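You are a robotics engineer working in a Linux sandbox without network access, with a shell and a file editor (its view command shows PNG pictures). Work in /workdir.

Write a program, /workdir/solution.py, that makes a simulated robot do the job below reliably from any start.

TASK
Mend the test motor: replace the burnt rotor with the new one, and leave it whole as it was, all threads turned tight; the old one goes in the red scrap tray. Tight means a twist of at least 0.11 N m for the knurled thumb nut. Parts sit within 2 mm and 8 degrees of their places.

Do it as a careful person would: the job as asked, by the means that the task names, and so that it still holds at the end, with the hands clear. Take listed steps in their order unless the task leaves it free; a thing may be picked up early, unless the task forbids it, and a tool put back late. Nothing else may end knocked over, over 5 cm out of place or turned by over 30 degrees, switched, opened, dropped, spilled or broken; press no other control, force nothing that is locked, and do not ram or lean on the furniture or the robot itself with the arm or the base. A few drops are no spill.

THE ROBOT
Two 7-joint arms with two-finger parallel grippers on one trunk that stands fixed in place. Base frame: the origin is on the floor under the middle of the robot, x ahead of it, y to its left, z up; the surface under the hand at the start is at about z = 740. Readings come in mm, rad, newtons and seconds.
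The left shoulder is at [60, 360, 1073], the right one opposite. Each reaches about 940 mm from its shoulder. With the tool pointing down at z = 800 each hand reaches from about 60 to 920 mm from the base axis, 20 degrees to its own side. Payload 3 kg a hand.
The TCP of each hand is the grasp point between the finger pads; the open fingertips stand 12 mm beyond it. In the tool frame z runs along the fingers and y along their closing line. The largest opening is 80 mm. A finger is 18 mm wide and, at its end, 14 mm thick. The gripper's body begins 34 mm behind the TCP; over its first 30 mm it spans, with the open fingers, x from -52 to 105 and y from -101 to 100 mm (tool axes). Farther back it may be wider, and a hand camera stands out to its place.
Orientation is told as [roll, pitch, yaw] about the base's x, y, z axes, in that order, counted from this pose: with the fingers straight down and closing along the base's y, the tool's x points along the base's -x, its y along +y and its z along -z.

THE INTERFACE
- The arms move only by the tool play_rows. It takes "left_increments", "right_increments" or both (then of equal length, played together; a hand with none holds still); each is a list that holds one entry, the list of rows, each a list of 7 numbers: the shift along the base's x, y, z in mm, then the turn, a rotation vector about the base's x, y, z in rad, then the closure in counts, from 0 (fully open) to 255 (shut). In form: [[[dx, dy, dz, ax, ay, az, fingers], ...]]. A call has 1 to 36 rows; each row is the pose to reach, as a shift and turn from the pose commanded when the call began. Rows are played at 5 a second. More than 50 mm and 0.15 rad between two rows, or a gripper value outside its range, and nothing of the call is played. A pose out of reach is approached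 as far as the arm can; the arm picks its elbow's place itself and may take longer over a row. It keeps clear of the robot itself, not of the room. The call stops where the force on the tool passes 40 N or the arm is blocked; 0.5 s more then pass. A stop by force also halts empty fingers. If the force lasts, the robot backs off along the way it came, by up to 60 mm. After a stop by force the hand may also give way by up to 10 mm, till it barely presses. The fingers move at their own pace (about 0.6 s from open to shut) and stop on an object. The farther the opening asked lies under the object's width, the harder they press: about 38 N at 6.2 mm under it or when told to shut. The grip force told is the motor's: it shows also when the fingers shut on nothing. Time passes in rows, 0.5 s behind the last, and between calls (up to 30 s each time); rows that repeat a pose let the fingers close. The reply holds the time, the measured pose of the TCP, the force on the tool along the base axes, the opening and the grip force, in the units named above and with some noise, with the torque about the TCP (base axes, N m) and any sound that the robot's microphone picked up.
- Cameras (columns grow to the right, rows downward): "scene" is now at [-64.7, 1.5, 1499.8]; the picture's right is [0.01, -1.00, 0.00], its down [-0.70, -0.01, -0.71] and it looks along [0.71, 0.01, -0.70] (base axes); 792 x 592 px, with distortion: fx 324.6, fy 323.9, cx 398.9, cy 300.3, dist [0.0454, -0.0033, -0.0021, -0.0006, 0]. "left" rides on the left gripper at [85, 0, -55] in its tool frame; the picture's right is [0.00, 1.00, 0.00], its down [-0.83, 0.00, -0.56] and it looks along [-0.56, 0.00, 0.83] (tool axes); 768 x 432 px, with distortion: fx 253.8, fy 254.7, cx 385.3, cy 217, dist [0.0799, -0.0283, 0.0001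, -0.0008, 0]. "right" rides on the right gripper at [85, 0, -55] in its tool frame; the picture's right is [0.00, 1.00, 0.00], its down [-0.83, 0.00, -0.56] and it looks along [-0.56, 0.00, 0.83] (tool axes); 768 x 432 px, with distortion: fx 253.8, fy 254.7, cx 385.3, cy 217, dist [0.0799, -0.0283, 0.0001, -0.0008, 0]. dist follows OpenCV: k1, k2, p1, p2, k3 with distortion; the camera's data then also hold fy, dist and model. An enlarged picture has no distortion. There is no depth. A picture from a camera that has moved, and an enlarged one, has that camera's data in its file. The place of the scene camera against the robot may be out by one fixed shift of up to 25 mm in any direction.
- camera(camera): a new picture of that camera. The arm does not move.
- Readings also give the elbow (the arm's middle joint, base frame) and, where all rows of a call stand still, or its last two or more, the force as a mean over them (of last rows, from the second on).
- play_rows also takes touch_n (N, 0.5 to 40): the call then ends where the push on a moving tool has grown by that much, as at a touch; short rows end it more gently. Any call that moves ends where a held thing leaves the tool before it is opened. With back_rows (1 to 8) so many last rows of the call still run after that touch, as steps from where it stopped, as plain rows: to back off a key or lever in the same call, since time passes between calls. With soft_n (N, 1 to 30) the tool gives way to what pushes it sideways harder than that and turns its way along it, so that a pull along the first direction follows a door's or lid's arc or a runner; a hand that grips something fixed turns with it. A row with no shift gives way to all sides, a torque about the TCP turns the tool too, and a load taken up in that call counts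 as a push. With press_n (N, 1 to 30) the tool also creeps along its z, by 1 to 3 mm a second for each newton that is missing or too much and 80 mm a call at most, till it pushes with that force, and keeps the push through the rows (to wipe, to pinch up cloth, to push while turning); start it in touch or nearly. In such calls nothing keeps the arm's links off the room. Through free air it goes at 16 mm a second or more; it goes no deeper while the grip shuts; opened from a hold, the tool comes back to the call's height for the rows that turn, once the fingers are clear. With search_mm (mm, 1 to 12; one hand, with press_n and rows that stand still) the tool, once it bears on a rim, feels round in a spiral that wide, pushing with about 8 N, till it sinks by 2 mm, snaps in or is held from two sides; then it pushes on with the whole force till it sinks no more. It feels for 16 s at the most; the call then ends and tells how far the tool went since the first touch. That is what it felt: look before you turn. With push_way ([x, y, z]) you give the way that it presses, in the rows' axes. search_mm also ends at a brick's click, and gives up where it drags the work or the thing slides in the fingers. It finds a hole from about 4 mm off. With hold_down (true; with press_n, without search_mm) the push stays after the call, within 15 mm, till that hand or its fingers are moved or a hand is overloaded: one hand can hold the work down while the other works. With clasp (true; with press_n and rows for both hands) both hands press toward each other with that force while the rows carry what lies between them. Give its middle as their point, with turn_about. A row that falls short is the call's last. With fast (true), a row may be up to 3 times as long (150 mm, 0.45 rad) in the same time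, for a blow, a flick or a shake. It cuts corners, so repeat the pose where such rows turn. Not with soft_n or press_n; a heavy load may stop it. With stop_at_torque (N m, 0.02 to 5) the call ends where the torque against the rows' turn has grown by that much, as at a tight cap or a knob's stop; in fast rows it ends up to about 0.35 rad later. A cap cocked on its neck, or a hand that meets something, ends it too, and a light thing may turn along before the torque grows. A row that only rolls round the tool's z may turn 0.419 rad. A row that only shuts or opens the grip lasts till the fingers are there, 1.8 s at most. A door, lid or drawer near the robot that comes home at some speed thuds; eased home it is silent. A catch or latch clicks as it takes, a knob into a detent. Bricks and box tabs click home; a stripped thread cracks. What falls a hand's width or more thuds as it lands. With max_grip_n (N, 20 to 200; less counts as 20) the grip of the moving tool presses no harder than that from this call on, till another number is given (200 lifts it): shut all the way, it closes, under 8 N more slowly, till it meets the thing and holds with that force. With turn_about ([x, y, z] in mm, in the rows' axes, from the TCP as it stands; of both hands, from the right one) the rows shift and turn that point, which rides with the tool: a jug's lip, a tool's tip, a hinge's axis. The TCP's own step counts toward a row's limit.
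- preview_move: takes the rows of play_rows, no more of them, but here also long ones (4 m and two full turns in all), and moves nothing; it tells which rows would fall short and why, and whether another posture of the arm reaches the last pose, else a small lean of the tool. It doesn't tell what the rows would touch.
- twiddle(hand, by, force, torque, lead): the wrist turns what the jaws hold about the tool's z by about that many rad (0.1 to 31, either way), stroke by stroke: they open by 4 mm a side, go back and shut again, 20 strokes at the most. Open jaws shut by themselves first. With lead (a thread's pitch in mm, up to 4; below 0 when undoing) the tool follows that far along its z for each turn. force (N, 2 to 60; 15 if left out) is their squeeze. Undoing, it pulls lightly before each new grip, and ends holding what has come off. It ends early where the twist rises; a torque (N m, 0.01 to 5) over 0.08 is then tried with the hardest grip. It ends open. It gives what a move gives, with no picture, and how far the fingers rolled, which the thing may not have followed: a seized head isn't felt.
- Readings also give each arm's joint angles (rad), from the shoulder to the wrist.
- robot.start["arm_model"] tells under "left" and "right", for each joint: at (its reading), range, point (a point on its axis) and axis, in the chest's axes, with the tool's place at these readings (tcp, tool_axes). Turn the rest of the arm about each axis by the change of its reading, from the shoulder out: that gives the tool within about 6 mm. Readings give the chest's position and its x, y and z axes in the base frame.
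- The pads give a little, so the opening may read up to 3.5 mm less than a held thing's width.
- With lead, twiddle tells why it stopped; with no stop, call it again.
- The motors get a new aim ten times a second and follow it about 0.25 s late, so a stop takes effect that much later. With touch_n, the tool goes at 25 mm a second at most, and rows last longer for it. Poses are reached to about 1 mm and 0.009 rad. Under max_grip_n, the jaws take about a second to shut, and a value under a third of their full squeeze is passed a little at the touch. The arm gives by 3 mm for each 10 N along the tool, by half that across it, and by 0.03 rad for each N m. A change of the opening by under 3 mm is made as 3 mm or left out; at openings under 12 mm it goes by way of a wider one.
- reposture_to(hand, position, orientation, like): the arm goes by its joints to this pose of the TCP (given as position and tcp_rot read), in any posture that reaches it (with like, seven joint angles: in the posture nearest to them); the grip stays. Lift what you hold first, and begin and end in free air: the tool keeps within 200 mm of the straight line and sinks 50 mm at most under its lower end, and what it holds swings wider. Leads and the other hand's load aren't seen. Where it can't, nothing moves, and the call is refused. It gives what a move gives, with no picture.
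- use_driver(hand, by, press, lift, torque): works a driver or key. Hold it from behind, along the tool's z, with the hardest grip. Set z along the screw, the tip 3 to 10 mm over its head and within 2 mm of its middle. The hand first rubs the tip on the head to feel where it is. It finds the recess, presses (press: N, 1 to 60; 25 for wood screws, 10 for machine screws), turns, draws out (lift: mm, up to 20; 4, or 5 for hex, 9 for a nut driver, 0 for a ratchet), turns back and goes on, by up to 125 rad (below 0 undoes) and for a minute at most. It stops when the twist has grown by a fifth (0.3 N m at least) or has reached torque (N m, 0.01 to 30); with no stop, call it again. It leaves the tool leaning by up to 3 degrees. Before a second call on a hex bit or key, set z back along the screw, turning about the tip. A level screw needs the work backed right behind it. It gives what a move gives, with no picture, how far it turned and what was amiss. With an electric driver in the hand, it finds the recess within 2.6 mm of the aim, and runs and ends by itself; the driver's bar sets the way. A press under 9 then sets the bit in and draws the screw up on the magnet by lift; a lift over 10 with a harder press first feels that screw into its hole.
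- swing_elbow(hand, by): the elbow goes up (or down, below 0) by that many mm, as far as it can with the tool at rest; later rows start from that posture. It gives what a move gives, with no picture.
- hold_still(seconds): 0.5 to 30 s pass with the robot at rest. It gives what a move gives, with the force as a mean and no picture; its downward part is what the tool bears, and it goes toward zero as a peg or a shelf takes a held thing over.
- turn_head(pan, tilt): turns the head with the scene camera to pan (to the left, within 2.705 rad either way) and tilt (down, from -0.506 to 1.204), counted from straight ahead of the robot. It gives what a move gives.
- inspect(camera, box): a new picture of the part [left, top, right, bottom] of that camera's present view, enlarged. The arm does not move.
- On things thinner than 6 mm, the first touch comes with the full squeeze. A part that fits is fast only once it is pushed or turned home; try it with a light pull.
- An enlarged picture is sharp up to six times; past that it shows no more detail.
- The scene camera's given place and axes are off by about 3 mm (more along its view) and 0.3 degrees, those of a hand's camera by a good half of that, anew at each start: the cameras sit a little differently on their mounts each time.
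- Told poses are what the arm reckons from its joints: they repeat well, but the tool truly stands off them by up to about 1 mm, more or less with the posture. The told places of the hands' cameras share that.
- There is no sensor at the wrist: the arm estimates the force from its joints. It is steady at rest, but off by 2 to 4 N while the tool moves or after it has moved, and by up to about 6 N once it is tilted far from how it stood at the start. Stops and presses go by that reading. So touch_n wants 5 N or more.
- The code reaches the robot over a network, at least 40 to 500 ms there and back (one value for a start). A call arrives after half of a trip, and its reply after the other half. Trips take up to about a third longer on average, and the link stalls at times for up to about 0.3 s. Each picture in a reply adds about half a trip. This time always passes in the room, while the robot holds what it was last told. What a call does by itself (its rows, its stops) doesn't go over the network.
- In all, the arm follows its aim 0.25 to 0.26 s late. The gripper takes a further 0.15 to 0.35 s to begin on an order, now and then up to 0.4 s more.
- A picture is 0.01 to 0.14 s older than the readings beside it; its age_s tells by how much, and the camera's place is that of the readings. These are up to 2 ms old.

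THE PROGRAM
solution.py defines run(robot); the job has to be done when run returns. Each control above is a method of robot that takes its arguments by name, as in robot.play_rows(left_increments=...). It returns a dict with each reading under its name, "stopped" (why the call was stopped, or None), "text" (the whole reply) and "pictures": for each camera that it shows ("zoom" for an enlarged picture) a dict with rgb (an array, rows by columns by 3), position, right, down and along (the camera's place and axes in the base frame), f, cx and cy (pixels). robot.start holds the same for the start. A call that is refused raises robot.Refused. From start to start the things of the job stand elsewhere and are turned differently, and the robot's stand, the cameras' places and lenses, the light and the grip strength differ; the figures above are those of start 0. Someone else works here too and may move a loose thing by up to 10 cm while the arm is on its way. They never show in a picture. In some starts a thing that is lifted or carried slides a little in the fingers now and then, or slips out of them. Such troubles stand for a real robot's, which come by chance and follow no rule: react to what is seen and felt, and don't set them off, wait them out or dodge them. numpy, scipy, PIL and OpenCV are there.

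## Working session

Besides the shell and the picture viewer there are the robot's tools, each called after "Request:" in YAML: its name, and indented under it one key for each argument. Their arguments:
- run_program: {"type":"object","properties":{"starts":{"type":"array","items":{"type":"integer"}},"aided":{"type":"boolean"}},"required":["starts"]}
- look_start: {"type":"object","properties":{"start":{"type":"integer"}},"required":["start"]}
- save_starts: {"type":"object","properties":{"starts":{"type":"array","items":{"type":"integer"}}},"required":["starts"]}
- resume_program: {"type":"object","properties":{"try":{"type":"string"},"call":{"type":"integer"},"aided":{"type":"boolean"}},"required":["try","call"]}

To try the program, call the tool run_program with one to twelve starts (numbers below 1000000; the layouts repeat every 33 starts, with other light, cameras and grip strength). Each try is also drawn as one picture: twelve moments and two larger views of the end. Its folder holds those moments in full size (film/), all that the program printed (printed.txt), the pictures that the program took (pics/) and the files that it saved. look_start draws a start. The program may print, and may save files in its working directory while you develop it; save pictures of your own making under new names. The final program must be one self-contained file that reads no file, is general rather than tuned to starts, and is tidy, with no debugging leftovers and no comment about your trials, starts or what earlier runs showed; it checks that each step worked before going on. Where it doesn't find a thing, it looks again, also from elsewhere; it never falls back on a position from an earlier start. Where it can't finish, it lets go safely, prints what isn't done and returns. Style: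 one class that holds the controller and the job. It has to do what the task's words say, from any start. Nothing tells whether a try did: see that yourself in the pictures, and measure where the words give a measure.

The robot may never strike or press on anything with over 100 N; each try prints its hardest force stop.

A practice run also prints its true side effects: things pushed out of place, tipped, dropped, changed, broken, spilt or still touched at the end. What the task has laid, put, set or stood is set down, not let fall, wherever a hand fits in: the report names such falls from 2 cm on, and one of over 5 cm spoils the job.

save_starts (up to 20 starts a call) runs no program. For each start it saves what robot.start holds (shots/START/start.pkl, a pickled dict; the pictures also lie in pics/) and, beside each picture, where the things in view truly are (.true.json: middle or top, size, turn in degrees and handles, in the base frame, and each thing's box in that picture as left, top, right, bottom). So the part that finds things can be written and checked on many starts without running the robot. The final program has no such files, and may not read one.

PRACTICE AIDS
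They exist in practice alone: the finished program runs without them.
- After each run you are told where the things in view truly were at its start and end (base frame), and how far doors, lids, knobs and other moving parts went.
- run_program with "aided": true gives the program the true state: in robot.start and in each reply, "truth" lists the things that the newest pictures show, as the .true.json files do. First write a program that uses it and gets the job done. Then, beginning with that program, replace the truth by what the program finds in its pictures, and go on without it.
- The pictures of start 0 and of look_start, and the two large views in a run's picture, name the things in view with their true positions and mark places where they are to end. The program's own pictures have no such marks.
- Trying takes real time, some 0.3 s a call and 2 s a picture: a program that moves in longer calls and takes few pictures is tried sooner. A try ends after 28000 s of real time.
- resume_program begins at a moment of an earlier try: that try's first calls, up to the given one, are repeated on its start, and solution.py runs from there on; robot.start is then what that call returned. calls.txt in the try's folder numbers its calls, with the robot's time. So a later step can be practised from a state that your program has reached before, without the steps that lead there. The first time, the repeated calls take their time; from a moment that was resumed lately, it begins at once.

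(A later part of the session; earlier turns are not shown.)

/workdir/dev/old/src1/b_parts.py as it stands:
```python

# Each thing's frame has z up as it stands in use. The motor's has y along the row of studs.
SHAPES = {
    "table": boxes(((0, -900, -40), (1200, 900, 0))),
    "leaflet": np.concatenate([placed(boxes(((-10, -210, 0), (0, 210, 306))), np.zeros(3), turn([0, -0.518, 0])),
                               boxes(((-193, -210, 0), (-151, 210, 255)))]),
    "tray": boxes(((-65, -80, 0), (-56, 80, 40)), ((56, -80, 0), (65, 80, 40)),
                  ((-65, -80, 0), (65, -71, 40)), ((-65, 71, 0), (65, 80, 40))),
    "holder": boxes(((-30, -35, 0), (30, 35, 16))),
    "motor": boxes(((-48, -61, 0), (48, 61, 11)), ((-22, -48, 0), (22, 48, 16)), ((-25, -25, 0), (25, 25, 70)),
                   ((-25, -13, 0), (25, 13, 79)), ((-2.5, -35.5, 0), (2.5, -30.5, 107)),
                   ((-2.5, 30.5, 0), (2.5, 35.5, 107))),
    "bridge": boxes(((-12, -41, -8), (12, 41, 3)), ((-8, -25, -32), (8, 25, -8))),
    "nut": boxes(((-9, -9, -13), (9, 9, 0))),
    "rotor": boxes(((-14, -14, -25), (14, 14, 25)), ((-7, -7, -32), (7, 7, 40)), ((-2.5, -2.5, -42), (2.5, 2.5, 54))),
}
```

```bash
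cd /workdir/dev; wc -l src/*.py *.py; cat src/a_head.py src/b_parts.py
```

```text
   161 src/a_head.py
   146 src/b_parts.py
   234 src/b_sight.py
   243 src/c_motion.py
   170 src/d_look.py
   378 src/e_handle.py
    30 an1.py
    10 cat.py
    32 dbg.py
    22 e1.py
    20 e2.py
    33 e3.py
    40 e4.py
    48 e5.py
    47 e6.py
    51 e7.py
    35 e8.py
    33 e9.py
   140 fake.py
    72 geo.py
    30 kin0.py
    18 kin1.py
    25 off.py
    11 t1.py
    29 t2.py
    18 t3.py
    10 t4.py
    15 t5.py
    20 t6.py
    20 t7.py
    16 t8.py
    27 viz.py
    76 xlib.py
  2260 total
"""Mend the test motor: change its burnt rotor for the new one and close it up again.

Lengths are in mm and angles in rad, in the robot's base frame. A pose is a pair (p, R).
Things are found by fitting their shapes to the pictures of the hand cameras. A step that goes
wrong raises RuntimeError; it is taken up again once all that was lost has been found.
"""
from types import SimpleNamespace

import cv2
import numpy as np
from scipy.spatial.transform import Rotation

HANDS = ("left", "right")
SIDE = {"left": 1, "right": -1}
TABLE = 740.0
UP = np.array([0.0, 0.0, 1.0])
EYE = np.eye(3)
DOWN = np.diag([-1.0, 1.0, -1.0])
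FLIP = np.diag([-1.0, -1.0, 1.0])
AHEAD = np.array([750.0, 0.0, TABLE])
REST_POSE = {hand: (np.array([600.0, 440.0 * SIDE[hand], 1080.0]), DOWN) for hand in HANDS}
SURVEY_POSE = {hand: (np.array([585.0, 170.0 * SIDE[hand], 1080.0]), DOWN) for hand in HANDS}


# ---- Geometry

def unit(v):
    v = np.asarray(v, float)
    return v / np.linalg.norm(v, axis=-1, keepdims=True)


def turn(rotvec):
    return Rotation.from_rotvec(rotvec).as_matrix()


def rotvec(R):
    return Rotation.from_matrix(R).as_rotvec()


def wrap(angle):
    return (angle + np.pi) % (2 * np.pi) - np.pi


def level(angle):
    return np.stack([np.cos(angle), np.sin(angle), np.zeros_like(angle)], -1)


def swing(a, b):
    """The rotation vector that takes one direction to another by the shortest way."""
    axis = np.cross(a, b)
    size = np.linalg.norm(axis)
    return axis * np.arctan2(size, a @ b) / max(size, 1e-9)


def upright(yaw):
    """The tool pointing down."""
    return turn(UP * yaw) @ DOWN


def slanted(azimuth, tilt):
    """The tool coming in from the side of the azimuth, with its camera on that side."""
    return turn(UP * azimuth) @ turn([0, tilt, 0]) @ FLIP @ DOWN


def compose(a, b):
    return a[0] + a[1] @ b[0], a[1] @ b[1]


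def inverse(pose):
    return -pose[1].T @ pose[0], pose[1].T


def raised(pose, by):
    return pose[0] + UP * by, pose[1]


def backed(pose, by):
    return pose[0] - pose[1][:, 2] * by, pose[1]


def apart(a, b):
    """The distance between two poses and the angle between their z axes."""
    return np.linalg.norm(a[0] - b[0]), np.linalg.norm(swing(a[1][:, 2], b[1][:, 2]))


def lean_and_yaw(R):
    """Splits a tool orientation so that R = turn(lean) @ upright(yaw)."""
    lean = swing(-UP, R[:, 2])
    rest = turn(-lean) @ R @ DOWN
    return lean, np.arctan2(rest[1, 0], rest[0, 0])


def line(start, end, laps=0, step=40.0):
    """Poses from start to end, one row apart; laps adds whole turns of the wrist."""
    (lean0, yaw0), (lean1, yaw1) = lean_and_yaw(start[1]), lean_and_yaw(end[1])
    shift, lean, yaw = end[0] - start[0], lean1 - lean0, wrap(yaw1 - yaw0) + 2 * np.pi * laps
    count = int(max(np.linalg.norm(shift) / step, (np.linalg.norm(lean) + abs(yaw)) / 0.14)) + 1
    return [(start[0] + shift * f, turn(lean0 + lean * f) @ upright(yaw0 + yaw * f))
            for f in np.arange(1, count + 1) / count]


def boxes(*corners):
    """Boxes from pairs of opposite corners; the rows of one are middle, half sizes and three axes."""
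    low, high = np.array(corners, float).transpose(1, 0, 2)
    return np.array([[(a + b) / 2, np.abs(b - a) / 2, *EYE] for a, b in zip(low, high)])


def placed(shape, p, R):
    """The boxes of a shape at one pose or at many."""
    out = np.einsum("...ij,bkj->...bki", R, shape)
    out[..., 0, :] += np.asarray(p)[..., None, :]
    out[..., 1, :] = shape[:, 1]
    return out


def heights(b):
    """The lowest and the highest z of each box."""
    half = (np.abs(b[..., 2:, 2]) * b[..., 1, :]).sum(-1)
    return b[..., 0, 2] - half, b[..., 0, 2] + half


def box_gap(a, b):
    """The widest gap along a separating axis between each box of a and each of b; rough from 20 mm on."""
    axes = b[:, 2:].reshape(-1, 3).T
    reach = (np.abs(a[..., 2:, :] @ axes) * a[..., 1, :, None]).sum(-2) + b[:, 1].ravel()
    gaps = np.abs(a[..., 0, :] @ axes - (b[:, 2:] @ b[:, 0, :, None]).ravel()) - reach
    gaps = gaps.reshape(*a.shape[:-2], len(b), 3).max(-1)
    close = np.nonzero(gaps < 20)
    a, b = a[close[:-1]], b[close[-1]]
    axes = np.concatenate([a[:, 2:], np.cross(a[:, 2:, None], b[:, None, 2:]).reshape(-1, 9, 3)], 1)
    size = np.linalg.norm(axes, axis=-1)
    reach = sum(np.abs(axes @ box[:, 2:].swapaxes(1, 2)) @ box[:, 1, :, None] for box in (a, b))
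    gap = (np.abs(axes @ (b[:, 0] - a[:, 0])[..., None]) - reach)[..., 0]
    gaps[close] = np.maximum(gaps[close], np.where(size > 1e-3, gap / np.maximum(size, 1e-3), -np.inf).max(-1))
    return gaps


def point_gap(p, b):
    """The signed distance from each point to each box."""
    along = p @ b[:, 2:].reshape(-1, 3).T - (b[:, 2:] @ b[:, 0, :, None]).ravel()
    d = np.abs(along).reshape(*p.shape[:-1], len(b), 3) - b[:, 1]
    return np.linalg.norm(np.maximum(d, 0), axis=-1) + np.minimum(d.max(-1), 0)


# ---- The robot's shape

def finger_boxes(opening):
    return boxes(*[((-wide, side * opening / 2, back), (wide, side * (opening / 2 + thick), front))
                   for side in (-1, 1)
                   for wide, thick, back, front in ((9, 14, -8, 12), (10, 21, -20, -8), (11, 27, -34, -20))])


# The hand with its camera, in the tool frame.
HAND = boxes(((-24, -101, -60), (24, 101, -34)), ((-33, -101, -126), (33, 101, -60)),
             ((-52, -25, -100), (-20, 25, -45)), ((62, -22, -85), (105, 22, -34)),
             ((20, -10, -105), (80, 10, -50)))
# Balls round the right arm: the joint each follows, its place from the wrist with all joints at zero, its radius.
LINKS = np.array([(3, 82, 0, -384, 72), (3, 40, 0, -330, 62), (4, 0, 0, -265, 57), (4, 0, 10, -210, 56),
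                  (4, 0, 45, -160, 48), (4, 0, 70, -120, 42), (4, 0, 85, -80, 40), (4, 0, 85, -40, 45),
                  (4, 0, 80, 0, 52), (5, 0, 10, 0, 56), (5, -44, 0, -10, 55), (5, -88, 0, -45, 48),
                  (5, -88, 0, 20, 48), (6, -88, 0, 70, 47), (6, -148, 0, 85, 30), (6, -28, 0, 85, 30)])


# ---- The things

MAT, RED, COPPER, BRASS, PALE, DARK, STEEL, PRINT, ANY = range(9)


def block(colour, low, high, R=EYE):
    """A convex piece is a colour, a lower and an upper ring of corners, and the box round them."""
    ring = [(low[0], low[1]), (high[0], low[1]), (high[0], high[1]), (low[0], high[1])]
    rings = np.array([[(*corner, z) for corner in ring] for z in (low[2], high[2])], float)
    return moved([(colour, rings, boxes((low, high))[0])], (0, 0, 0), R)


def disc(colour, low, high, radius, upper_radius=None, at=(0, 0)):
    ring = level(np.arange(20) * np.pi / 10)
    rings = np.array([ring * r * 1.008 + (*at, z) for z, r in ((low, radius), (high, upper_radius or radius))])
    return [(colour, rings, boxes((rings.min((0, 1)), rings.max((0, 1))))[0])]


def moved(pieces, p, R=EYE):
    return [(colour, rings @ R.T + p, placed(box[None], p, R)[0]) for colour, rings, box in pieces]


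def paired(pieces):
    return pieces + moved(pieces, (0, 0, 0), FLIP)


def solid(pieces):
    """The faces, edges and boxes of a thing that is made of convex pieces."""
    normals, corners, ends, sides, sharp, first = [], [], [], [], [], []
    for _, (low, high), _ in pieces:
        n, start = len(low), len(normals)
        first.append(start)
        floor = unit(np.cross(low[2] - low[0], low[1] - low[0]))
        normals += [*unit(np.cross(np.roll(low, -1, 0) - low, high - low)), floor, -floor]
        corners += [*low, low[0], high[0]]
        for i in range(n):
            ends += [(low[i - 1], low[i]), (high[i - 1], high[i]), (low[i], high[i])]
            sides += [(start + (i - 1) % n, start + other) for other in (n, n + 1, i)]
            sharp += [True, True, n == 4]
    return SimpleNamespace(normals=np.array(normals), offsets=np.multiply(normals, corners).sum(1), first=first,
                           ends=np.array(ends), sides=np.array(sides), sharp=np.array(sharp),
                           colours=np.array([piece[0] for piece in pieces]),
                           boxes=np.array([piece[2] for piece in pieces]),
                           radius=np.linalg.norm(ends, axis=-1).max())


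def rotor(winding):
    return (disc(STEEL, -42, 54.3, 2.3) + disc(PALE, -31.2, -25, 5) + disc(winding, -25, -22.5, 5, 11)
            + disc(winding, -22.5, -16.3, 11, 13.3) + disc(STEEL, -16.3, 16.3, 14)
            + disc(winding, 16.3, 23.3, 13.3, 11.2) + disc(winding, 23.3, 26.2, 11.2, 5) + disc(winding, 26.2, 39.5, 7))


def foot(shape, R):
    """How high a shape's origin stands when it rests on a flat top with these axes."""
    return -(shape.ends @ R[2]).min()


def grip(p, R, width, cost=0.0, skew=0.0):
    """The tool's pose in a part's frame as the fingers come, and once they have squared the part between them.
    Parts are fitted with the grips of no cost."""
    p = np.array(p, float)
    return SimpleNamespace(pose=(p, turn([skew, 0, 0]) @ R), shut=(p, R), width=width, cost=cost,
                           opening=width / np.cos(skew) + 18 * abs(np.tan(skew)) + 12)


# Each thing's frame has z up as it stands in use. The studs lie along the motor's y.
STUD, PITCH, THREAD = 33.0, 0.8, 4.9
STROKE = 5.2
LEAD = PITCH * STROKE / (2 * np.pi)
NUTS = ("left nut", "right nut")
BIG_THINGS = ("leaflet", "tray", "holder")
SEATS = {"burnt rotor": (0, 0, 52.3), "new rotor": (0, 0, 52.3), "bridge": (0, 0, 102),
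         "left nut": (0, STUD, 108.5), "right nut": (0, -STUD, 108.5)}
LYING = turn([0, -np.pi / 2, 0])
PIECES = {
    "table": block(MAT, (0, -560, -40), (1090, 560, 0)) + block(ANY, (0, -1500, -40), (1800, 1500, -0.1)),
    "leaflet": (block(PRINT, (-3, -210, 0), (0, 210, 306), turn([0, -0.518, 0]))
                + block(PRINT, (-193, -210, 0), (-151, 210, 255))),
    "tray": (block(RED, (-65, -80, 0), (65, 80, 3))
             + paired(block(RED, (60, -80, 0), (65, 80, 40)) + block(RED, (-65, 75, 0), (65, 80, 40))
                      + block(RED, (60, -86, 35), (71, 86, 40)) + block(RED, (-71, 75, 35), (71, 86, 40)))),
    "holder": block(PALE, (-30, -35, 0), (30, 35, 16)) + disc(DARK, 15, 16.1, 3),
    "base": (block(PALE, (-47.5, -61, 0), (47.5, 61, 8))
             + paired(block(BRASS, (16, -48, 8), (22, 48, 16)) + block(BRASS, (-22, 42, 8), (22, 48, 16)))),
    "motor": (block(PALE, (-14, -41, 8), (14, 41, 16)) + block(STEEL, (-10, -28, 16), (10, 28, 32))
              + disc(DARK, 32, 70, 25) + disc(DARK, 69, 70.1, 16)
              + paired(moved(disc(COPPER, -10.5, 10.5, 3.3), (20.5, 0, 75.5), turn([np.pi / 2, 0, 0]))
                       + disc(STEEL, 16, 99, 2.4, at=(0, STUD)) + disc(PALE, 99, 105.8, 2.5, at=(0, STUD))
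                       + disc(PALE, 105.8, 107, 2.5, 1.4, (0, STUD)))),
    "bridge": (block(PALE, (-12, -41, -8), (12, 41, 0)) + disc(COPPER, 0, 3, 8) + disc(STEEL, 2, 3.1, 2.7)
               + paired(block(STEEL, (-8, 17, -32), (8, 25, -8)) + disc(STEEL, -8.1, 0.1, 3.1, at=(0, STUD)))),
    "burnt rotor": rotor(DARK),
    "new rotor": rotor(COPPER),
    **{nut: disc(BRASS, -6.5, 6.5, 8.8) + disc(BRASS, -6.6, 6.6, 2.5) for nut in NUTS},
}
PIECES["whole"] = PIECES["base"] + PIECES["motor"] + [
    piece for name in ("bridge", *NUTS) for piece in moved(PIECES[name], SEATS[name])]
SHAPES = {name: solid(pieces) for name, pieces in PIECES.items()}
# The colour by which each thing is picked out.
KEYS = {"leaflet": PRINT, "tray": RED, "whole": BRASS, "holder": PALE, "bridge": PALE,
        "burnt rotor": DARK, "new rotor": COPPER, **{nut: BRASS for nut in NUTS}}
# How each kind of part lies on a flat top; it is worked with from the first, which it falls into from the leans.
RESTS = {"nut": [EYE, LYING], "rotor": [LYING], "bridge": [EYE, turn([0, -1.65, 0]), DOWN, turn([-0.98, 0, 0])]}
LEANS = {"nut": (0, 0.5), "rotor": (0, 0.3, 0.5), "bridge": (0,)}
# Heights over the seat at which each kind of part is clear of the motor, and is about to enter it.
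LIFTS = {"nut": (25, 12), "rotor": (115, 62), "bridge": (45, 20)}
# Turns that leave each kind of part as it is.
SAME = {"nut": [turn(UP * a) @ over for over in (EYE, DOWN) for a in np.arange(12) * np.pi / 6],
        "rotor": [turn(UP * a) for a in np.arange(24) * np.pi / 12], "bridge": [EYE]}
GRIPS = {
    "nut": [grip((0, 0, 10.5), DOWN, 18)]
    + [grip(p, slanted(0, tilt) @ roll, 18, cost) for roll in (EYE, FLIP)
       for p, tilt, cost in (((5.5, 0, 5.5), np.pi / 4, 2), ((3, 0, 9), 0.35, 1), ((7, 0, 0), np.pi / 2, 3))]
    + [grip((6, 0, 0), slanted(0, np.pi / 2) @ turn(UP * np.pi / 2), 13, 3)],
    "rotor": [grip((2, 0, 44), slanted(0, np.pi / 4), 14)]
    + [grip((0, 0, 0), slanted(0, np.pi / 2 + tilt) @ roll, 28, 1 + 5 * abs(skew) + 4 * abs(tilt), skew)
       for skew in (0, 0.26, -0.26, 0.52, -0.52) for tilt in (0, 0.35, -0.35, 0.7, -0.7) for roll in (EYE, FLIP)],
    "bridge": [grip((0, y, 0), slanted(np.pi / 2, tilt) @ roll, 24, 3 * abs(tilt) + abs(y) / 10)
               for y in (0, 20, -20) for tilt in (0, 0.4, -0.4, 0.75, -0.75) for roll in (EYE, FLIP)]
    + [grip(half @ p, half @ slanted(0, tilt) @ roll, 50, 2) for half in (EYE, FLIP) for roll in (EYE, FLIP)
       for p, tilt in (((5, 0, -25), np.pi / 2), ((4, 0, -27), 3 * np.pi / 4), ((0, 0, -27), np.pi))],
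}


def kind(name):
    return name.split()[-1]


def squared(name, pose):
    """A part's pose as seen, less what can't be seen well: a slight lean, and a round part's roll."""
    p, R = pose
    if kind(name) == "nut" and R[2, 2] < 0:
        R = R @ DOWN
    axis = UP if R[2, 2] > 0.99 else R[:, 2]
    if kind(name) == "bridge":
        return p, turn(swing(R[:, 2], axis)) @ R
    x = unit(UP - axis * axis[2] + [1e-6, 0, 0])
    return p, np.column_stack([x, np.cross(axis, x), axis])


def leaned(name, poses):
    """The poses in which a part may be let go to come to rest in one of the given ones."""
    return [(p + UP * (foot(SHAPES[name], R @ tip) - foot(SHAPES[name], R)), R @ tip)
            for tip in turn(np.outer(LEANS[kind(name)], [0, 1, 0])) for p, R in poses]
```

```bash
cd /workdir/dev; cat src/b_sight.py
```

```text
# ---- Pictures

def optics(picture):
    """The camera's data of a picture, with pixel centres at whole numbers."""
    return SimpleNamespace(place=np.array(picture["position"], float),
                           axes=np.array([picture["right"], picture["down"], picture["along"]], float),
                           focal=np.array([picture["f"], picture.get("fy", picture["f"])]),
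                           middle=np.array([picture["cx"], picture["cy"]]) - 0.5,
                           dist=picture.get("dist", (0, 0)), size=np.array(picture["rgb"].shape[1::-1]))


def mounted(view, pose):
    """The same view with its camera at a pose."""
    return SimpleNamespace(**{**vars(view), "place": pose[0], "axes": pose[1].T})


def project(view, points):
    """The pixels of points, and their depths."""
    seen = (points - view.place) @ view.axes.T
    depth = seen[..., 2]
    flat = seen[..., :2] / np.maximum(depth, 1.0)[..., None]
    square = np.minimum((flat ** 2).sum(-1, keepdims=True), 2.5)
    return flat * (1 + view.dist[0] * square + view.dist[1] * square ** 2) * view.focal + view.middle, depth


def rays(view, pixels):
    """The ways from the camera through pixels, per unit of depth."""
    bent = (pixels - view.middle) / view.focal
    flat = bent
    for _ in range(4):
        square = np.minimum((flat ** 2).sum(-1, keepdims=True), 2.5)
        flat = bent / (1 + view.dist[0] * square + view.dist[1] * square ** 2)
    return flat @ view.axes[:2] + view.axes[2]


def cast(origin, ways, scene):
    """For each ray the depth, the colour and the number of the first (shape, p, R) of the scene that it meets."""
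    depth, colour, which = np.full(len(ways), np.inf), np.full(len(ways), ANY), np.full(len(ways), -1)
    for number, (shape, p, R) in enumerate(scene):
        near = np.flatnonzero(np.linalg.norm(np.cross(unit(ways), p - origin), axis=1) < shape.radius)
        normals = shape.normals @ R.T
        slope = ways[near] @ normals.T + 1e-12
        reach = (shape.offsets - normals @ (origin - p)) / slope
        enter = np.maximum.reduceat(np.where(slope < 0, reach, -np.inf), shape.first, 1)
        leave = np.minimum.reduceat(np.where(slope > 0, reach, np.inf), shape.first, 1)
        enter[(enter > leave) | (enter < 0)] = np.inf
        nearer = enter.min(1) < depth[near]
        near, enter = near[nearer], enter[nearer]
        depth[near], colour[near], which[near] = enter.min(1), shape.colours[enter.argmin(1)], number
    return depth, colour, which


def outline(view, shape, p, R, spacing):
    """Points about so far apart on the shape's edges that face the camera, and the edges' ways."""
    facing = (shape.normals @ (R.T @ (view.place - p)) > shape.offsets)[shape.sides]
    a, b = (shape.ends[(facing[:, 0] != facing[:, 1]) | facing[:, 0] & shape.sharp] @ R.T + p).swapaxes(0, 1)
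    ends = np.cumsum(np.linalg.norm(b - a, axis=1))
    along = np.arange(spacing / 2, ends[-1], spacing)
    edge = np.searchsorted(ends, along)
    way = unit(b - a)[edge]
    return b[edge] - way * (ends[edge] - along)[:, None], way


def ramp(value, none, full):
    return np.clip((value - none) / (full - none), 0, 1)


def tones(rgb):
    """Warmth, greenness and brightness; a colour cast shifts each by a constant."""
    red, green, blue = np.log(rgb + 6.0).transpose(2, 0, 1)
    return np.dstack([red - blue, green - (red + blue) / 2, (red + green + blue) / 3])


def mat_tones(view):
    """The tones of the bench mat, from a view in which it fills most of the bench ahead."""
    ways = rays(view, np.stack(np.meshgrid(*(np.arange(0, n, 4) for n in view.size)), -1))
    on_top = view.place + ways * (TABLE - view.place[2]) / ways[..., 2:]
    return np.median(tones(view.rgb)[::4, ::4][(np.abs(on_top[..., :2] - (850, 0)) < (200, 500)).all(-1)], 0)


def colour_shares(rgb, mat):
    """How well each pixel goes with each colour, from 0 to 1, given the tones of the bench mat."""
    warmth, green, bright = (tones(rgb) - mat).transpose(2, 0, 1)
    thing, strong = ramp(warmth, 0.18, 0.36), ramp(warmth, 0.7, 1.0)
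    hue = green / np.maximum(warmth - 0.5, 0.3)
    red, grey = ramp(hue, -0.2, -0.4), thing * (1 - strong)
    return np.dstack([1 - thing, strong * red, strong * (1 - red) * ramp(hue, 0.24, 0.17),
                      strong * ramp(hue, 0.12, 0.2), grey * ramp(bright, -0.5, -0.1), grey * ramp(bright, 0.3, -0.1),
                      grey, thing, np.ones_like(grey)]).astype(np.float32)


def inside(view, pixels, depth, margin=0):
    return (depth > 20) & (pixels >= margin).all(-1) & (pixels <= view.size - 1 - margin).all(-1)


def nearest(view, pixels):
    """The row and the column of each point in the picture."""
    column, row = np.moveaxis(np.clip(pixels + 0.5, 0, view.size - 1).astype(int), -1, 0)
    return row, column


def backdrop(view, scene, stride=3):
    """The depth at each pixel if only the scene were there, and how well the picture goes with that."""
    grid = np.stack(np.meshgrid(*(np.arange(n)[1::stride] for n in view.size)), -1)
    depth, colour, which = cast(view.place, rays(view, grid.reshape(-1, 2)), scene + view.own)
    depth[(which < 0) | (which >= len(scene))] = 0
    rows, columns = (np.minimum(np.arange(n) // stride, m - 1) for n, m in zip(view.size[::-1], grid.shape))
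    depth, colour = (a.reshape(grid.shape[:2])[rows][:, columns] for a in (depth, colour))
    return depth, np.take_along_axis(view.shares, colour[..., None], 2)[..., 0]


def skin(shape, R, rng, count):
    """Points on what shows of a shape's lowest 120 mm from above and in front, and their colours."""
    points, colours = [], []
    corners = shape.ends.reshape(-1, 3) @ R.T
    for eye in (level(np.arange(6) * np.pi / 3) * 0.8 + UP) * 2000:
        ways = unit(rng.uniform(corners.min(0), corners.max(0), (3 * count, 3)) - eye)
        depth, colour, which = cast(eye, ways, [(shape, np.zeros(3), R)])
        points.append(eye + ways[which == 0] * depth[which == 0, None])
        colours.append(colour[which == 0])
    points, colours = np.concatenate(points), np.concatenate(colours)
    order = rng.permutation(np.flatnonzero((points[:, 2] < 120) & (points[:, 0] > -100)))[:count]
    return points[order], colours[order]


def search(views, scene, shape, key, rests, allowed, free):
    """Likely poses of a shape, best first. Trials start from the rests (a height and axes, turned about the
    vertical) at pixels of the key colour that the scene doesn't account for; free ones may then rise and tip."""
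    rng = np.random.default_rng(0)
    behind = [backdrop(view, scene) for view in views]
    spread = np.array([1, 1, free, free, free, 1]) * np.repeat([shape.radius / 2, 1], 3)

    def evidence(p, R, points, colours):
        world = p[:, None] + points @ R.swapaxes(1, 2)
        weight, total = np.where(colours == key, 2.0, 1.0), 0.0
        for view, (far, explained) in zip(views, behind):
            pixels, depth = project(view, world)
            at = nearest(view, pixels)
            gain = 1.7 * view.shares[(*at, colours)] - 0.7 - explained[at]
            total = total + (gain * (inside(view, pixels, depth) & (depth < far[at] + 5))) @ weight
        return np.where(allowed(p, R), total / weight.sum() / len(views), -9.0)

    found = []
    for height, rest in rests:
        points, colours = skin(shape, rest, rng, 500 if shape.radius > 200 else 150)
        p, R = np.zeros((0, 3)), np.zeros((0, 3, 3))
        for view, (far, explained) in zip(views, behind):
            seeds = np.argwhere((view.shares[..., key] - explained > 0.5) & (far > 0))[:, ::-1]
            if len(seeds) and key in colours:
                count = 6000 // len(views)
                ways, yaws = rays(view, rng.choice(seeds, count)), turn(rng.uniform(-np.pi, np.pi, (count, 1)) * UP)
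                spots = (yaws @ rng.choice(points[colours == key], count)[..., None])[..., 0]
                places = view.place + ways * ((height + spots[:, 2] - view.place[2]) / ways[:, 2])[:, None] - spots
                keep = allowed(places, yaws)
                p, R = np.concatenate([p, places[keep]]), np.concatenate([R, yaws[keep]])
        marks = evidence(p, R, points, colours)
        for _ in range(3):
            if not len(p) or marks.max() < -0.5:
                break
            at, axes = p[marks.argmax()], R[marks.argmax()]
            marks[(np.linalg.norm(p - at, axis=1) < shape.radius) & (R[:, :, 0] @ axes[:, 0] > 0.7)] = -9
            for size in 0.25 * 0.8 ** np.arange(12):
                steps = np.vstack([np.zeros(6), size * spread * rng.normal(size=(80, 6))])
                near_p, near_R = at + steps[:, :3], turn(steps[:, 3:]) @ axes
                gains = evidence(near_p, near_R, points, colours)
                at, axes = near_p[gains.argmax()], near_R[gains.argmax()]
            found.append((gains.max(), (at, axes @ rest)))
    return [pose for mark, pose in sorted(found, key=lambda entry: -entry[0])[:5] if mark > 0]


def edges(view, scene, shape, p, R, reach):
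    """Looks for the shape's edges within reach of their places. For each point it returns how a change of pose
    moves it, how far off the edge is, how clear that edge is, and whether two colours should meet there."""
    scale = max(np.linalg.norm(p - view.place), 50) / view.focal[0]
    points, ways = outline(view, shape, p, R, max(3 * scale, shape.radius / 80))
    pixels, depth = project(view, points)
    scene = scene + view.own + [(shape, p, R)]
    keep = np.flatnonzero(inside(view, pixels, depth, 4))
    keep = keep[cast(view.place, (points[keep] - view.place) / depth[keep, None], scene)[0] > depth[keep] - 0.3]
    if not len(keep):
        return np.zeros((0, 6)), *np.zeros((3, 0))
    points, ways, pixels = points[keep], ways[keep], pixels[keep]
    across = unit((project(view, points + 0.1 * ways)[0] - pixels + 1e-9) @ [[0, 1], [-1, 0]])
    slope = np.stack([((project(view, points + 0.1 * axis)[0] - pixels) * across).sum(1) * 10 for axis in EYE], 1)
    pitch = 1 / np.linalg.norm(slope, axis=1)
    colours = [cast(view.place, rays(view, pixels + side * across), scene)[1] for side in (-1.5, 1.5)]
    steps = np.arange(-int(reach / scale) - 5, int(reach / scale) + 6)
    lines = pixels[:, None] + steps[:, None] * across[:, None]
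    rgb = cv2.remap(view.rgb, lines.astype(np.float32), None, cv2.INTER_LINEAR, borderMode=cv2.BORDER_REPLICATE)
    first, second = (view.shares[(*nearest(view, lines), colour[:, None])] for colour in colours)
    contrast = np.linalg.norm(rgb[:, 2:] - rgb[:, :-2], axis=-1)[:, 1:-1] / np.sqrt(rgb.sum(-1) + 30)[:, 2:-2]
    index = np.arange(len(points))
    agrees = first[:, :-4] * second[:, 4:]
    best = (np.sqrt(contrast) * (agrees + 0.15) * np.exp(-(steps[2:-2] / steps[-1]) ** 2))[:, 1:-1].argmax(1) + 1
    for _ in range(2):
        best = np.clip(best + contrast[index[:, None], best[:, None] + [-1, 0, 1]].argmax(1) - 1, 1, len(steps) - 6)
    before, peak, after = contrast[index[:, None], best[:, None] + [-1, 0, 1]].T
    off = steps[best + 2] + np.clip((after - before) / np.maximum(4 * peak - 2 * before - 2 * after, 1e-6), -1, 1)
    clear = ramp(peak, 0.15, 0.8) * (peak >= np.maximum(before, after)) * (0.8 * agrees[index, best] + 0.2)
    return (np.c_[slope, np.cross(points - p, slope)] * pitch[:, None], off * pitch, clear,
            (colours[0] != colours[1]).astype(float))


def fit(views, scene, shape, pose, spread, reach=4.0, axes=EYE):
    """Fits a shape to the edges in the views; spread is the doubt in the pose's shift and turn, by these axes.
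    Returns the pose and the share of its outline that was found."""
    p, R = pose
    axes = np.kron(np.eye(2), axes)
    trust = axes / np.square(spread) @ axes.T
    pixel = min(np.linalg.norm(p - view.place) / view.focal[0] for view in views)
    for reach in reach * np.array([1, 0.6, 0.3, 0.15]):
        effect, off, clear, border = map(np.concatenate, zip(*(edges(view, scene, shape, p, R, reach) for view in views)))
        weight = clear * (0.4 + 0.6 * border) * 30 / max(len(off), 150) / max(pixel, 0.2) ** 2
        step, strayed = np.zeros(6), np.r_[p - pose[0], rotvec(R @ pose[1].T)]
        for width in max(reach, 2 * pixel) * np.array([1, 0.7, 0.5, 0.4]):
            rows = effect.T * weight / (1 + ((off - effect @ step) / width) ** 2) ** 2
            step = np.linalg.solve(rows @ effect + trust, rows @ off - trust @ strayed)
        p, R = p + step[:3], turn(step[3:]) @ R
    found = clear * (np.abs(off - effect @ step) < 0.5 + 1.5 * pixel)
    return (p, R), found @ border / max(border.sum(), 15)


def pad_shape(opening):
    """The sides of the pads and their backing that face the hand's camera."""
    return solid([piece for side in (-1, 1) for colour, inner, outer in ((DARK, 0, 9.4), (PALE, 9.4, 14.2))
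                  for low, high in [sorted((side * (opening / 2 + inner), side * (opening / 2 + outer)))]
                  for piece in block(colour, (8.9, low, -6), (9, high, 8.9))])


def finger_shape(opening):
    return solid(paired(block(DARK, (-9, opening / 2, -6), (9, opening / 2 + 14.5, 10))
                        + block(PALE, (-11, opening / 2, -60), (11, 75, -6))))
```

```bash
cd /workdir/dev; cat src/c_motion.py
```

```text
class MotorRepair:
    def __init__(self, robot):
        self.robot = robot
        self.state = robot.start
        self.arms = {hand: self.arm_model(hand) for hand in HANDS}
        self.cameras = {hand: self.camera_model(hand) for hand in HANDS}
        self.aim = {hand: self.pose(hand) for hand in HANDS}
        self.free_moves = {hand: 1 for hand in HANDS}
        self.opening = {hand: 50.0 for hand in HANDS}
        self.held = {hand: None for hand in HANDS}
        self.working = HANDS[0]
        self.things = {"table": (UP * TABLE, EYE)}
        self.missing = {name: AHEAD for name in ("leaflet", "tray", "whole", "holder", "new rotor")}
        self.laid = set()

    # ---- The arms' model

    def arm_model(self, hand):
        told = self.robot.start["arm_model"][hand]
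        chest, axes = np.array(self.state["chest position"]), np.array(self.state["chest axes"])
        arm = {"at": np.array(told["at"]), "range": np.array(told["range"]),
               "point": told["point"] @ axes + chest, "axis": unit(told["axis"] @ axes),
               "tcp": told["tcp"] @ axes + chest, "tool": (told["tool_axes"] @ axes).T}
        R, t = self.chain(arm, np.zeros(7))
        balls = R[5] @ arm["point"][5] + t[5] + LINKS[:, 1:4] * [1, -SIDE[hand], 1]
        arm["balls"] = np.einsum("kji,kj->ki", R[LINKS[:, 0]], balls - t[LINKS[:, 0]])
        return arm

    @staticmethod
    def chain(arm, q):
        """How each link has turned and shifted from the model's posture at the joint angles q."""
        steps = turn((arm["axis"] * (q - arm["at"])[..., None]).reshape(-1, 3)).reshape(*q.shape, 3, 3)
        R, t = [EYE], [np.zeros(3)]
        for i in range(7):
            R.append(R[-1] @ steps[..., i, :, :])
            t.append(t[-1] + (R[-2] - R[-1]) @ arm["point"][i])
        return np.stack(R[1:], -3), np.stack(t[1:], -2)

    def balls(self, hand, q):
        R, t = self.chain(self.arms[hand], q)
        link = LINKS[:, 0]
        return np.einsum("...kij,kj->...ki", R[..., link, :, :], self.arms[hand]["balls"]) + t[..., link, :]

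    def miss(self, hand, q, p, R):
        """The way from the tool to the pose (in m and rad) and what each joint does to the tool."""
        arm = self.arms[hand]
        turns, shifts = self.chain(arm, q)
        last = turns[..., 6, :, :]
        tcp = last @ arm["tcp"] + shifts[..., 6, :]
        axes = np.einsum("...kij,kj->...ki", turns, arm["axis"])
        points = np.einsum("...kij,kj->...ki", turns, arm["point"]) + shifts
        error = np.concatenate([(p - tcp) / 1000, rotvec(R @ (last @ arm["tool"]).swapaxes(-1, -2))], -1)
        return error, np.concatenate([np.cross(axes, tcp[..., None, :] - points) / 1000, axes], -1)

    @staticmethod
    def joint_step(error, effect):
        step = (effect @ np.linalg.solve(effect.swapaxes(-1, -2) @ effect + 1e-5 * np.eye(6), error[..., None]))[..., 0]
        return step * 0.3 / np.maximum(np.abs(step).max(-1, keepdims=True), 0.3)

    def joint_room(self, hand, q):
        """How far the posture is from a joint's end, a stretched elbow and a straight wrist."""
        low, high = self.arms[hand]["range"].T
        return np.minimum(np.minimum(q - low, high - q).min(-1), np.minimum(q[..., 3] - 0.55, q[..., 5] - 0.25))

    def postures(self, hand, p, R):
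        """Joint angles with the elbow up for many poses, and their joint room (below 0: out of reach)."""
        arm = self.arms[hand]
        q = np.tile([0, 0.6, 0, 1.5, 0, 1.0, 0], (len(p), 1))
        out = p - arm["point"][0]
        q[:, 0] = np.arctan2(out[:, 1], out[:, 0]) * arm["axis"][0, 2]
        error, effect = self.miss(hand, q, p, R)
        q[:, 6] = (error[:, 3:] * effect[:, 6, 3:]).sum(1)
        for _ in range(25):
            error, effect = self.miss(hand, q, p, R)
            effect[:, 2] = 0
            q += self.joint_step(error, effect)
            q[:, 3] = np.maximum(q[:, 3], 0.55)
        middle = arm["range"][6].mean()
        q[:, 6] = middle + wrap(q[:, 6] - middle)
        return q, np.where(np.abs(error).max(1) < 5e-4, self.joint_room(hand, q), -1.0)

    def trace(self, hand, q, poses):
        """The joint angles that the robot will take along the poses, or None where it can't follow."""
        path = []
        for p, R in poses:
            for _ in range(3):
                error, effect = self.miss(hand, q, p, R)
                q = q + self.joint_step(error, effect)
            if np.abs(error).max() > 2e-3 or self.joint_room(hand, q) < -0.02:
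                return None
            path.append(q)

    # ---- Clearance

    def scene(self, *skip):
        return [(SHAPES[name], *pose) for name, pose in self.things.items() if name not in skip]

    def obstacles(self, *skip):
        return np.concatenate([placed(shape.boxes, p, R) for shape, p, R in self.scene(*skip)])

    def arm_boxes(self, hand):
        balls = list(zip(self.balls(hand, self.joints(hand)), LINKS[:, 4]))[2::2]
        return np.concatenate([placed(np.concatenate([HAND, finger_boxes(80)]), *self.pose(hand)),
                               boxes(*[(middle - radius, middle + radius) for middle, radius in balls])])

    def clearance(self, hand, q, p, R, tips, around, bonus=0.0):
        """The least gap at each pose. The arm's counts a third, as its shape is less sure;
        the tips' gap to what lies wholly beneath them gets the bonus."""
        gap = (point_gap(self.balls(hand, q), around).min(-1) - LINKS[:, 4]).min(-1) / 3
        near = around[point_gap(p, around).min(0) < 200]
        if not len(near):
            return gap
        tips = placed(tips, p, R)
        beneath = heights(near)[1] < heights(tips)[0][..., None] - 1
        return np.min([gap, box_gap(placed(HAND, p, R), near).min((1, 2)),
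                       (box_gap(tips, near) + bonus * beneath).min((1, 2))], 0)

    def rate(self, hand, poses, opening, *skip):
        """A mark for each pose, about the clearance in mm; below 0 it is unfit."""
        marks = np.full(len(poses), -99.0)
        around = self.obstacles(*skip)
        for i in range(0, len(poses), 200):
            p, R = map(np.array, zip(*poses[i:i + 200]))
            q, room = self.postures(hand, p, R)
            ok = np.flatnonzero(room > 0)
            if len(ok):
                gaps = self.clearance(hand, q[ok], p[ok], R[ok], finger_boxes(opening), around, 10.0)
                marks[i + ok] = np.minimum(gaps, 50 * room[ok])
        return marks

    # ---- Moving

    def call(self, control, **arguments):
        self.state = getattr(self.robot, control)(**arguments)
        return self.state["stopped"]

    def pose(self, hand):
        return (np.array(self.state[hand + "_position"], float),
                Rotation.from_euler("xyz", self.state[hand + "_tcp_rot"]).as_matrix() @ DOWN)

    def joints(self, hand):
        return np.array(self.state[hand + "_joint angles"], float)

    def width(self, hand):
        return self.state[hand + "_gripper_width"]

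    def row(self, hand, shift=(0, 0, 0), spin=(0, 0, 0)):
        return [*map(float, shift), *map(float, spin), float(np.clip((80 - self.opening[hand]) * 255 / 80, 0, 255))]

    def reset_aim(self, hand):
        self.aim[hand], self.free_moves[hand] = self.pose(hand), 1

    def rows(self, hand, rows, **options):
        """Plays rows and keeps track of the pose commanded, which the measured one scatters round."""
        p, R = self.aim[hand]
        p, R = p + rows[-1][:3], turn(rows[-1][3:6]) @ R
        stopped = self.call("play_rows", **{hand + "_increments": [rows]}, **options)
        at, axes = self.pose(hand)
        if stopped or "press_n" in options or np.linalg.norm(at - p) > 2:
            self.reset_aim(hand)
        else:
            share = max(1 / self.free_moves[hand], 0.2)
            self.aim[hand] = p + share * (at - p), turn(share * rotvec(axes @ R.T)) @ R
            self.free_moves[hand] += 1
        load = self.held[hand]
        if load and (self.width(hand) < load.width / 2 or "left the tool" in (stopped or "")):
            self.held[hand] = None
            self.lose(load.name, at, "has slipped from the fingers")
        return stopped

    def play(self, hand, poses, **options):
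        """Goes through the poses. A stop is a fault, unless a touch was reckoned with."""
        for i in range(0, len(poses), 21):
            at, axes = self.aim[hand]
            stopped = self.rows(hand, [self.row(hand, p - at, rotvec(R @ axes.T)) for p, R in poses[i:i + 21]], **options)
            if stopped and "touch_n" in options:
                return
            if stopped:
                self.missing.update({name: self.things[name][0] for name in BIG_THINGS if name in self.things})
                raise RuntimeError("the %s arm was stopped: %s" % (hand, stopped))

    def move(self, hand, pose, step=40.0, **options):
        self.play(hand, line(self.aim[hand], pose, step=step), **options)

    def feel(self, hand, pose, step=3.0):
        """Goes slowly to a pose, but no farther than a touch; returns the distance left."""
        self.move(hand, pose, step, touch_n=10)
        return apart(self.pose(hand), pose)[0]

    def jaws(self, hand, opening):
        self.opening[hand] = opening
        self.rows(hand, [self.row(hand)])

    def route(self, hand, goal):
        """The lowest way to the pose that is clear of everything, or None."""
        start, q, load = self.aim[hand], self.joints(hand), self.held[hand]
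        tips, step = finger_boxes(max(self.opening[hand], self.width(hand))), 25.0 if load else 40.0
        if load:
            tips = np.concatenate([tips, placed(SHAPES[load.name].boxes, *inverse(load.pose))])
        around = np.concatenate([self.obstacles(), self.arm_boxes(HANDS[hand == "left"])])
        best, best_gap = None, 0.0
        lowest = max(start[0][2], goal[0][2])
        above = [TABLE + height for height in (70, 110, 145, 190, 240, 330, 400) if TABLE + height > lowest + 10]
        for height in [None, lowest] + above:
            for laps in (0, 1, -1):
                if height is None:
                    poses = line(start, goal, laps, step)
                else:
                    up, over = ((np.append(p[:2], height), R) for p, R in (start, goal))
                    poses = line(start, up, 0, step) + line(up, over, laps, step) + line(over, goal, 0, step)
                path = self.trace(hand, q, poses)
                if path is None:
                    continue
                gaps = self.clearance(hand, np.vstack([q, path]), *map(np.array, zip(start, *poses)), tips, around)
                gap = gaps.min() - min(gaps[0], gaps[-1], 15.0) + 15.0 if gaps[1:].min() >= min(gaps[0] - 0.5, 0) else -1.0
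                if gap >= 14:
                    return poses
                if gap > best_gap:
                    best, best_gap = poses, gap
                break
        return best

    def travel(self, hand, *goals):
        """Goes through free air to the first of the poses that it finds a way to, and returns its number."""
        for _ in range(2):
            if abs(self.joints(hand)[2]) > 0.35:
                self.call("swing_elbow", hand=hand, by=300)
            for number, goal in enumerate(goals[:6]):
                poses = self.route(hand, goal)
                if poses:
                    self.play(hand, poses)
                    return number
            self.play(hand, self.route(hand, REST_POSE[hand]) or line(self.aim[hand], raised(self.aim[hand], 40)))
        raise RuntimeError("the %s arm finds no clear way" % hand)

    def take_turn(self, hand):
        """Gets the other arm out of the way."""
        other, self.working = HANDS[hand == "left"], hand
        if apart(self.aim[other], REST_POSE[other])[0] > 20:
            self.travel(other, REST_POSE[other])
```

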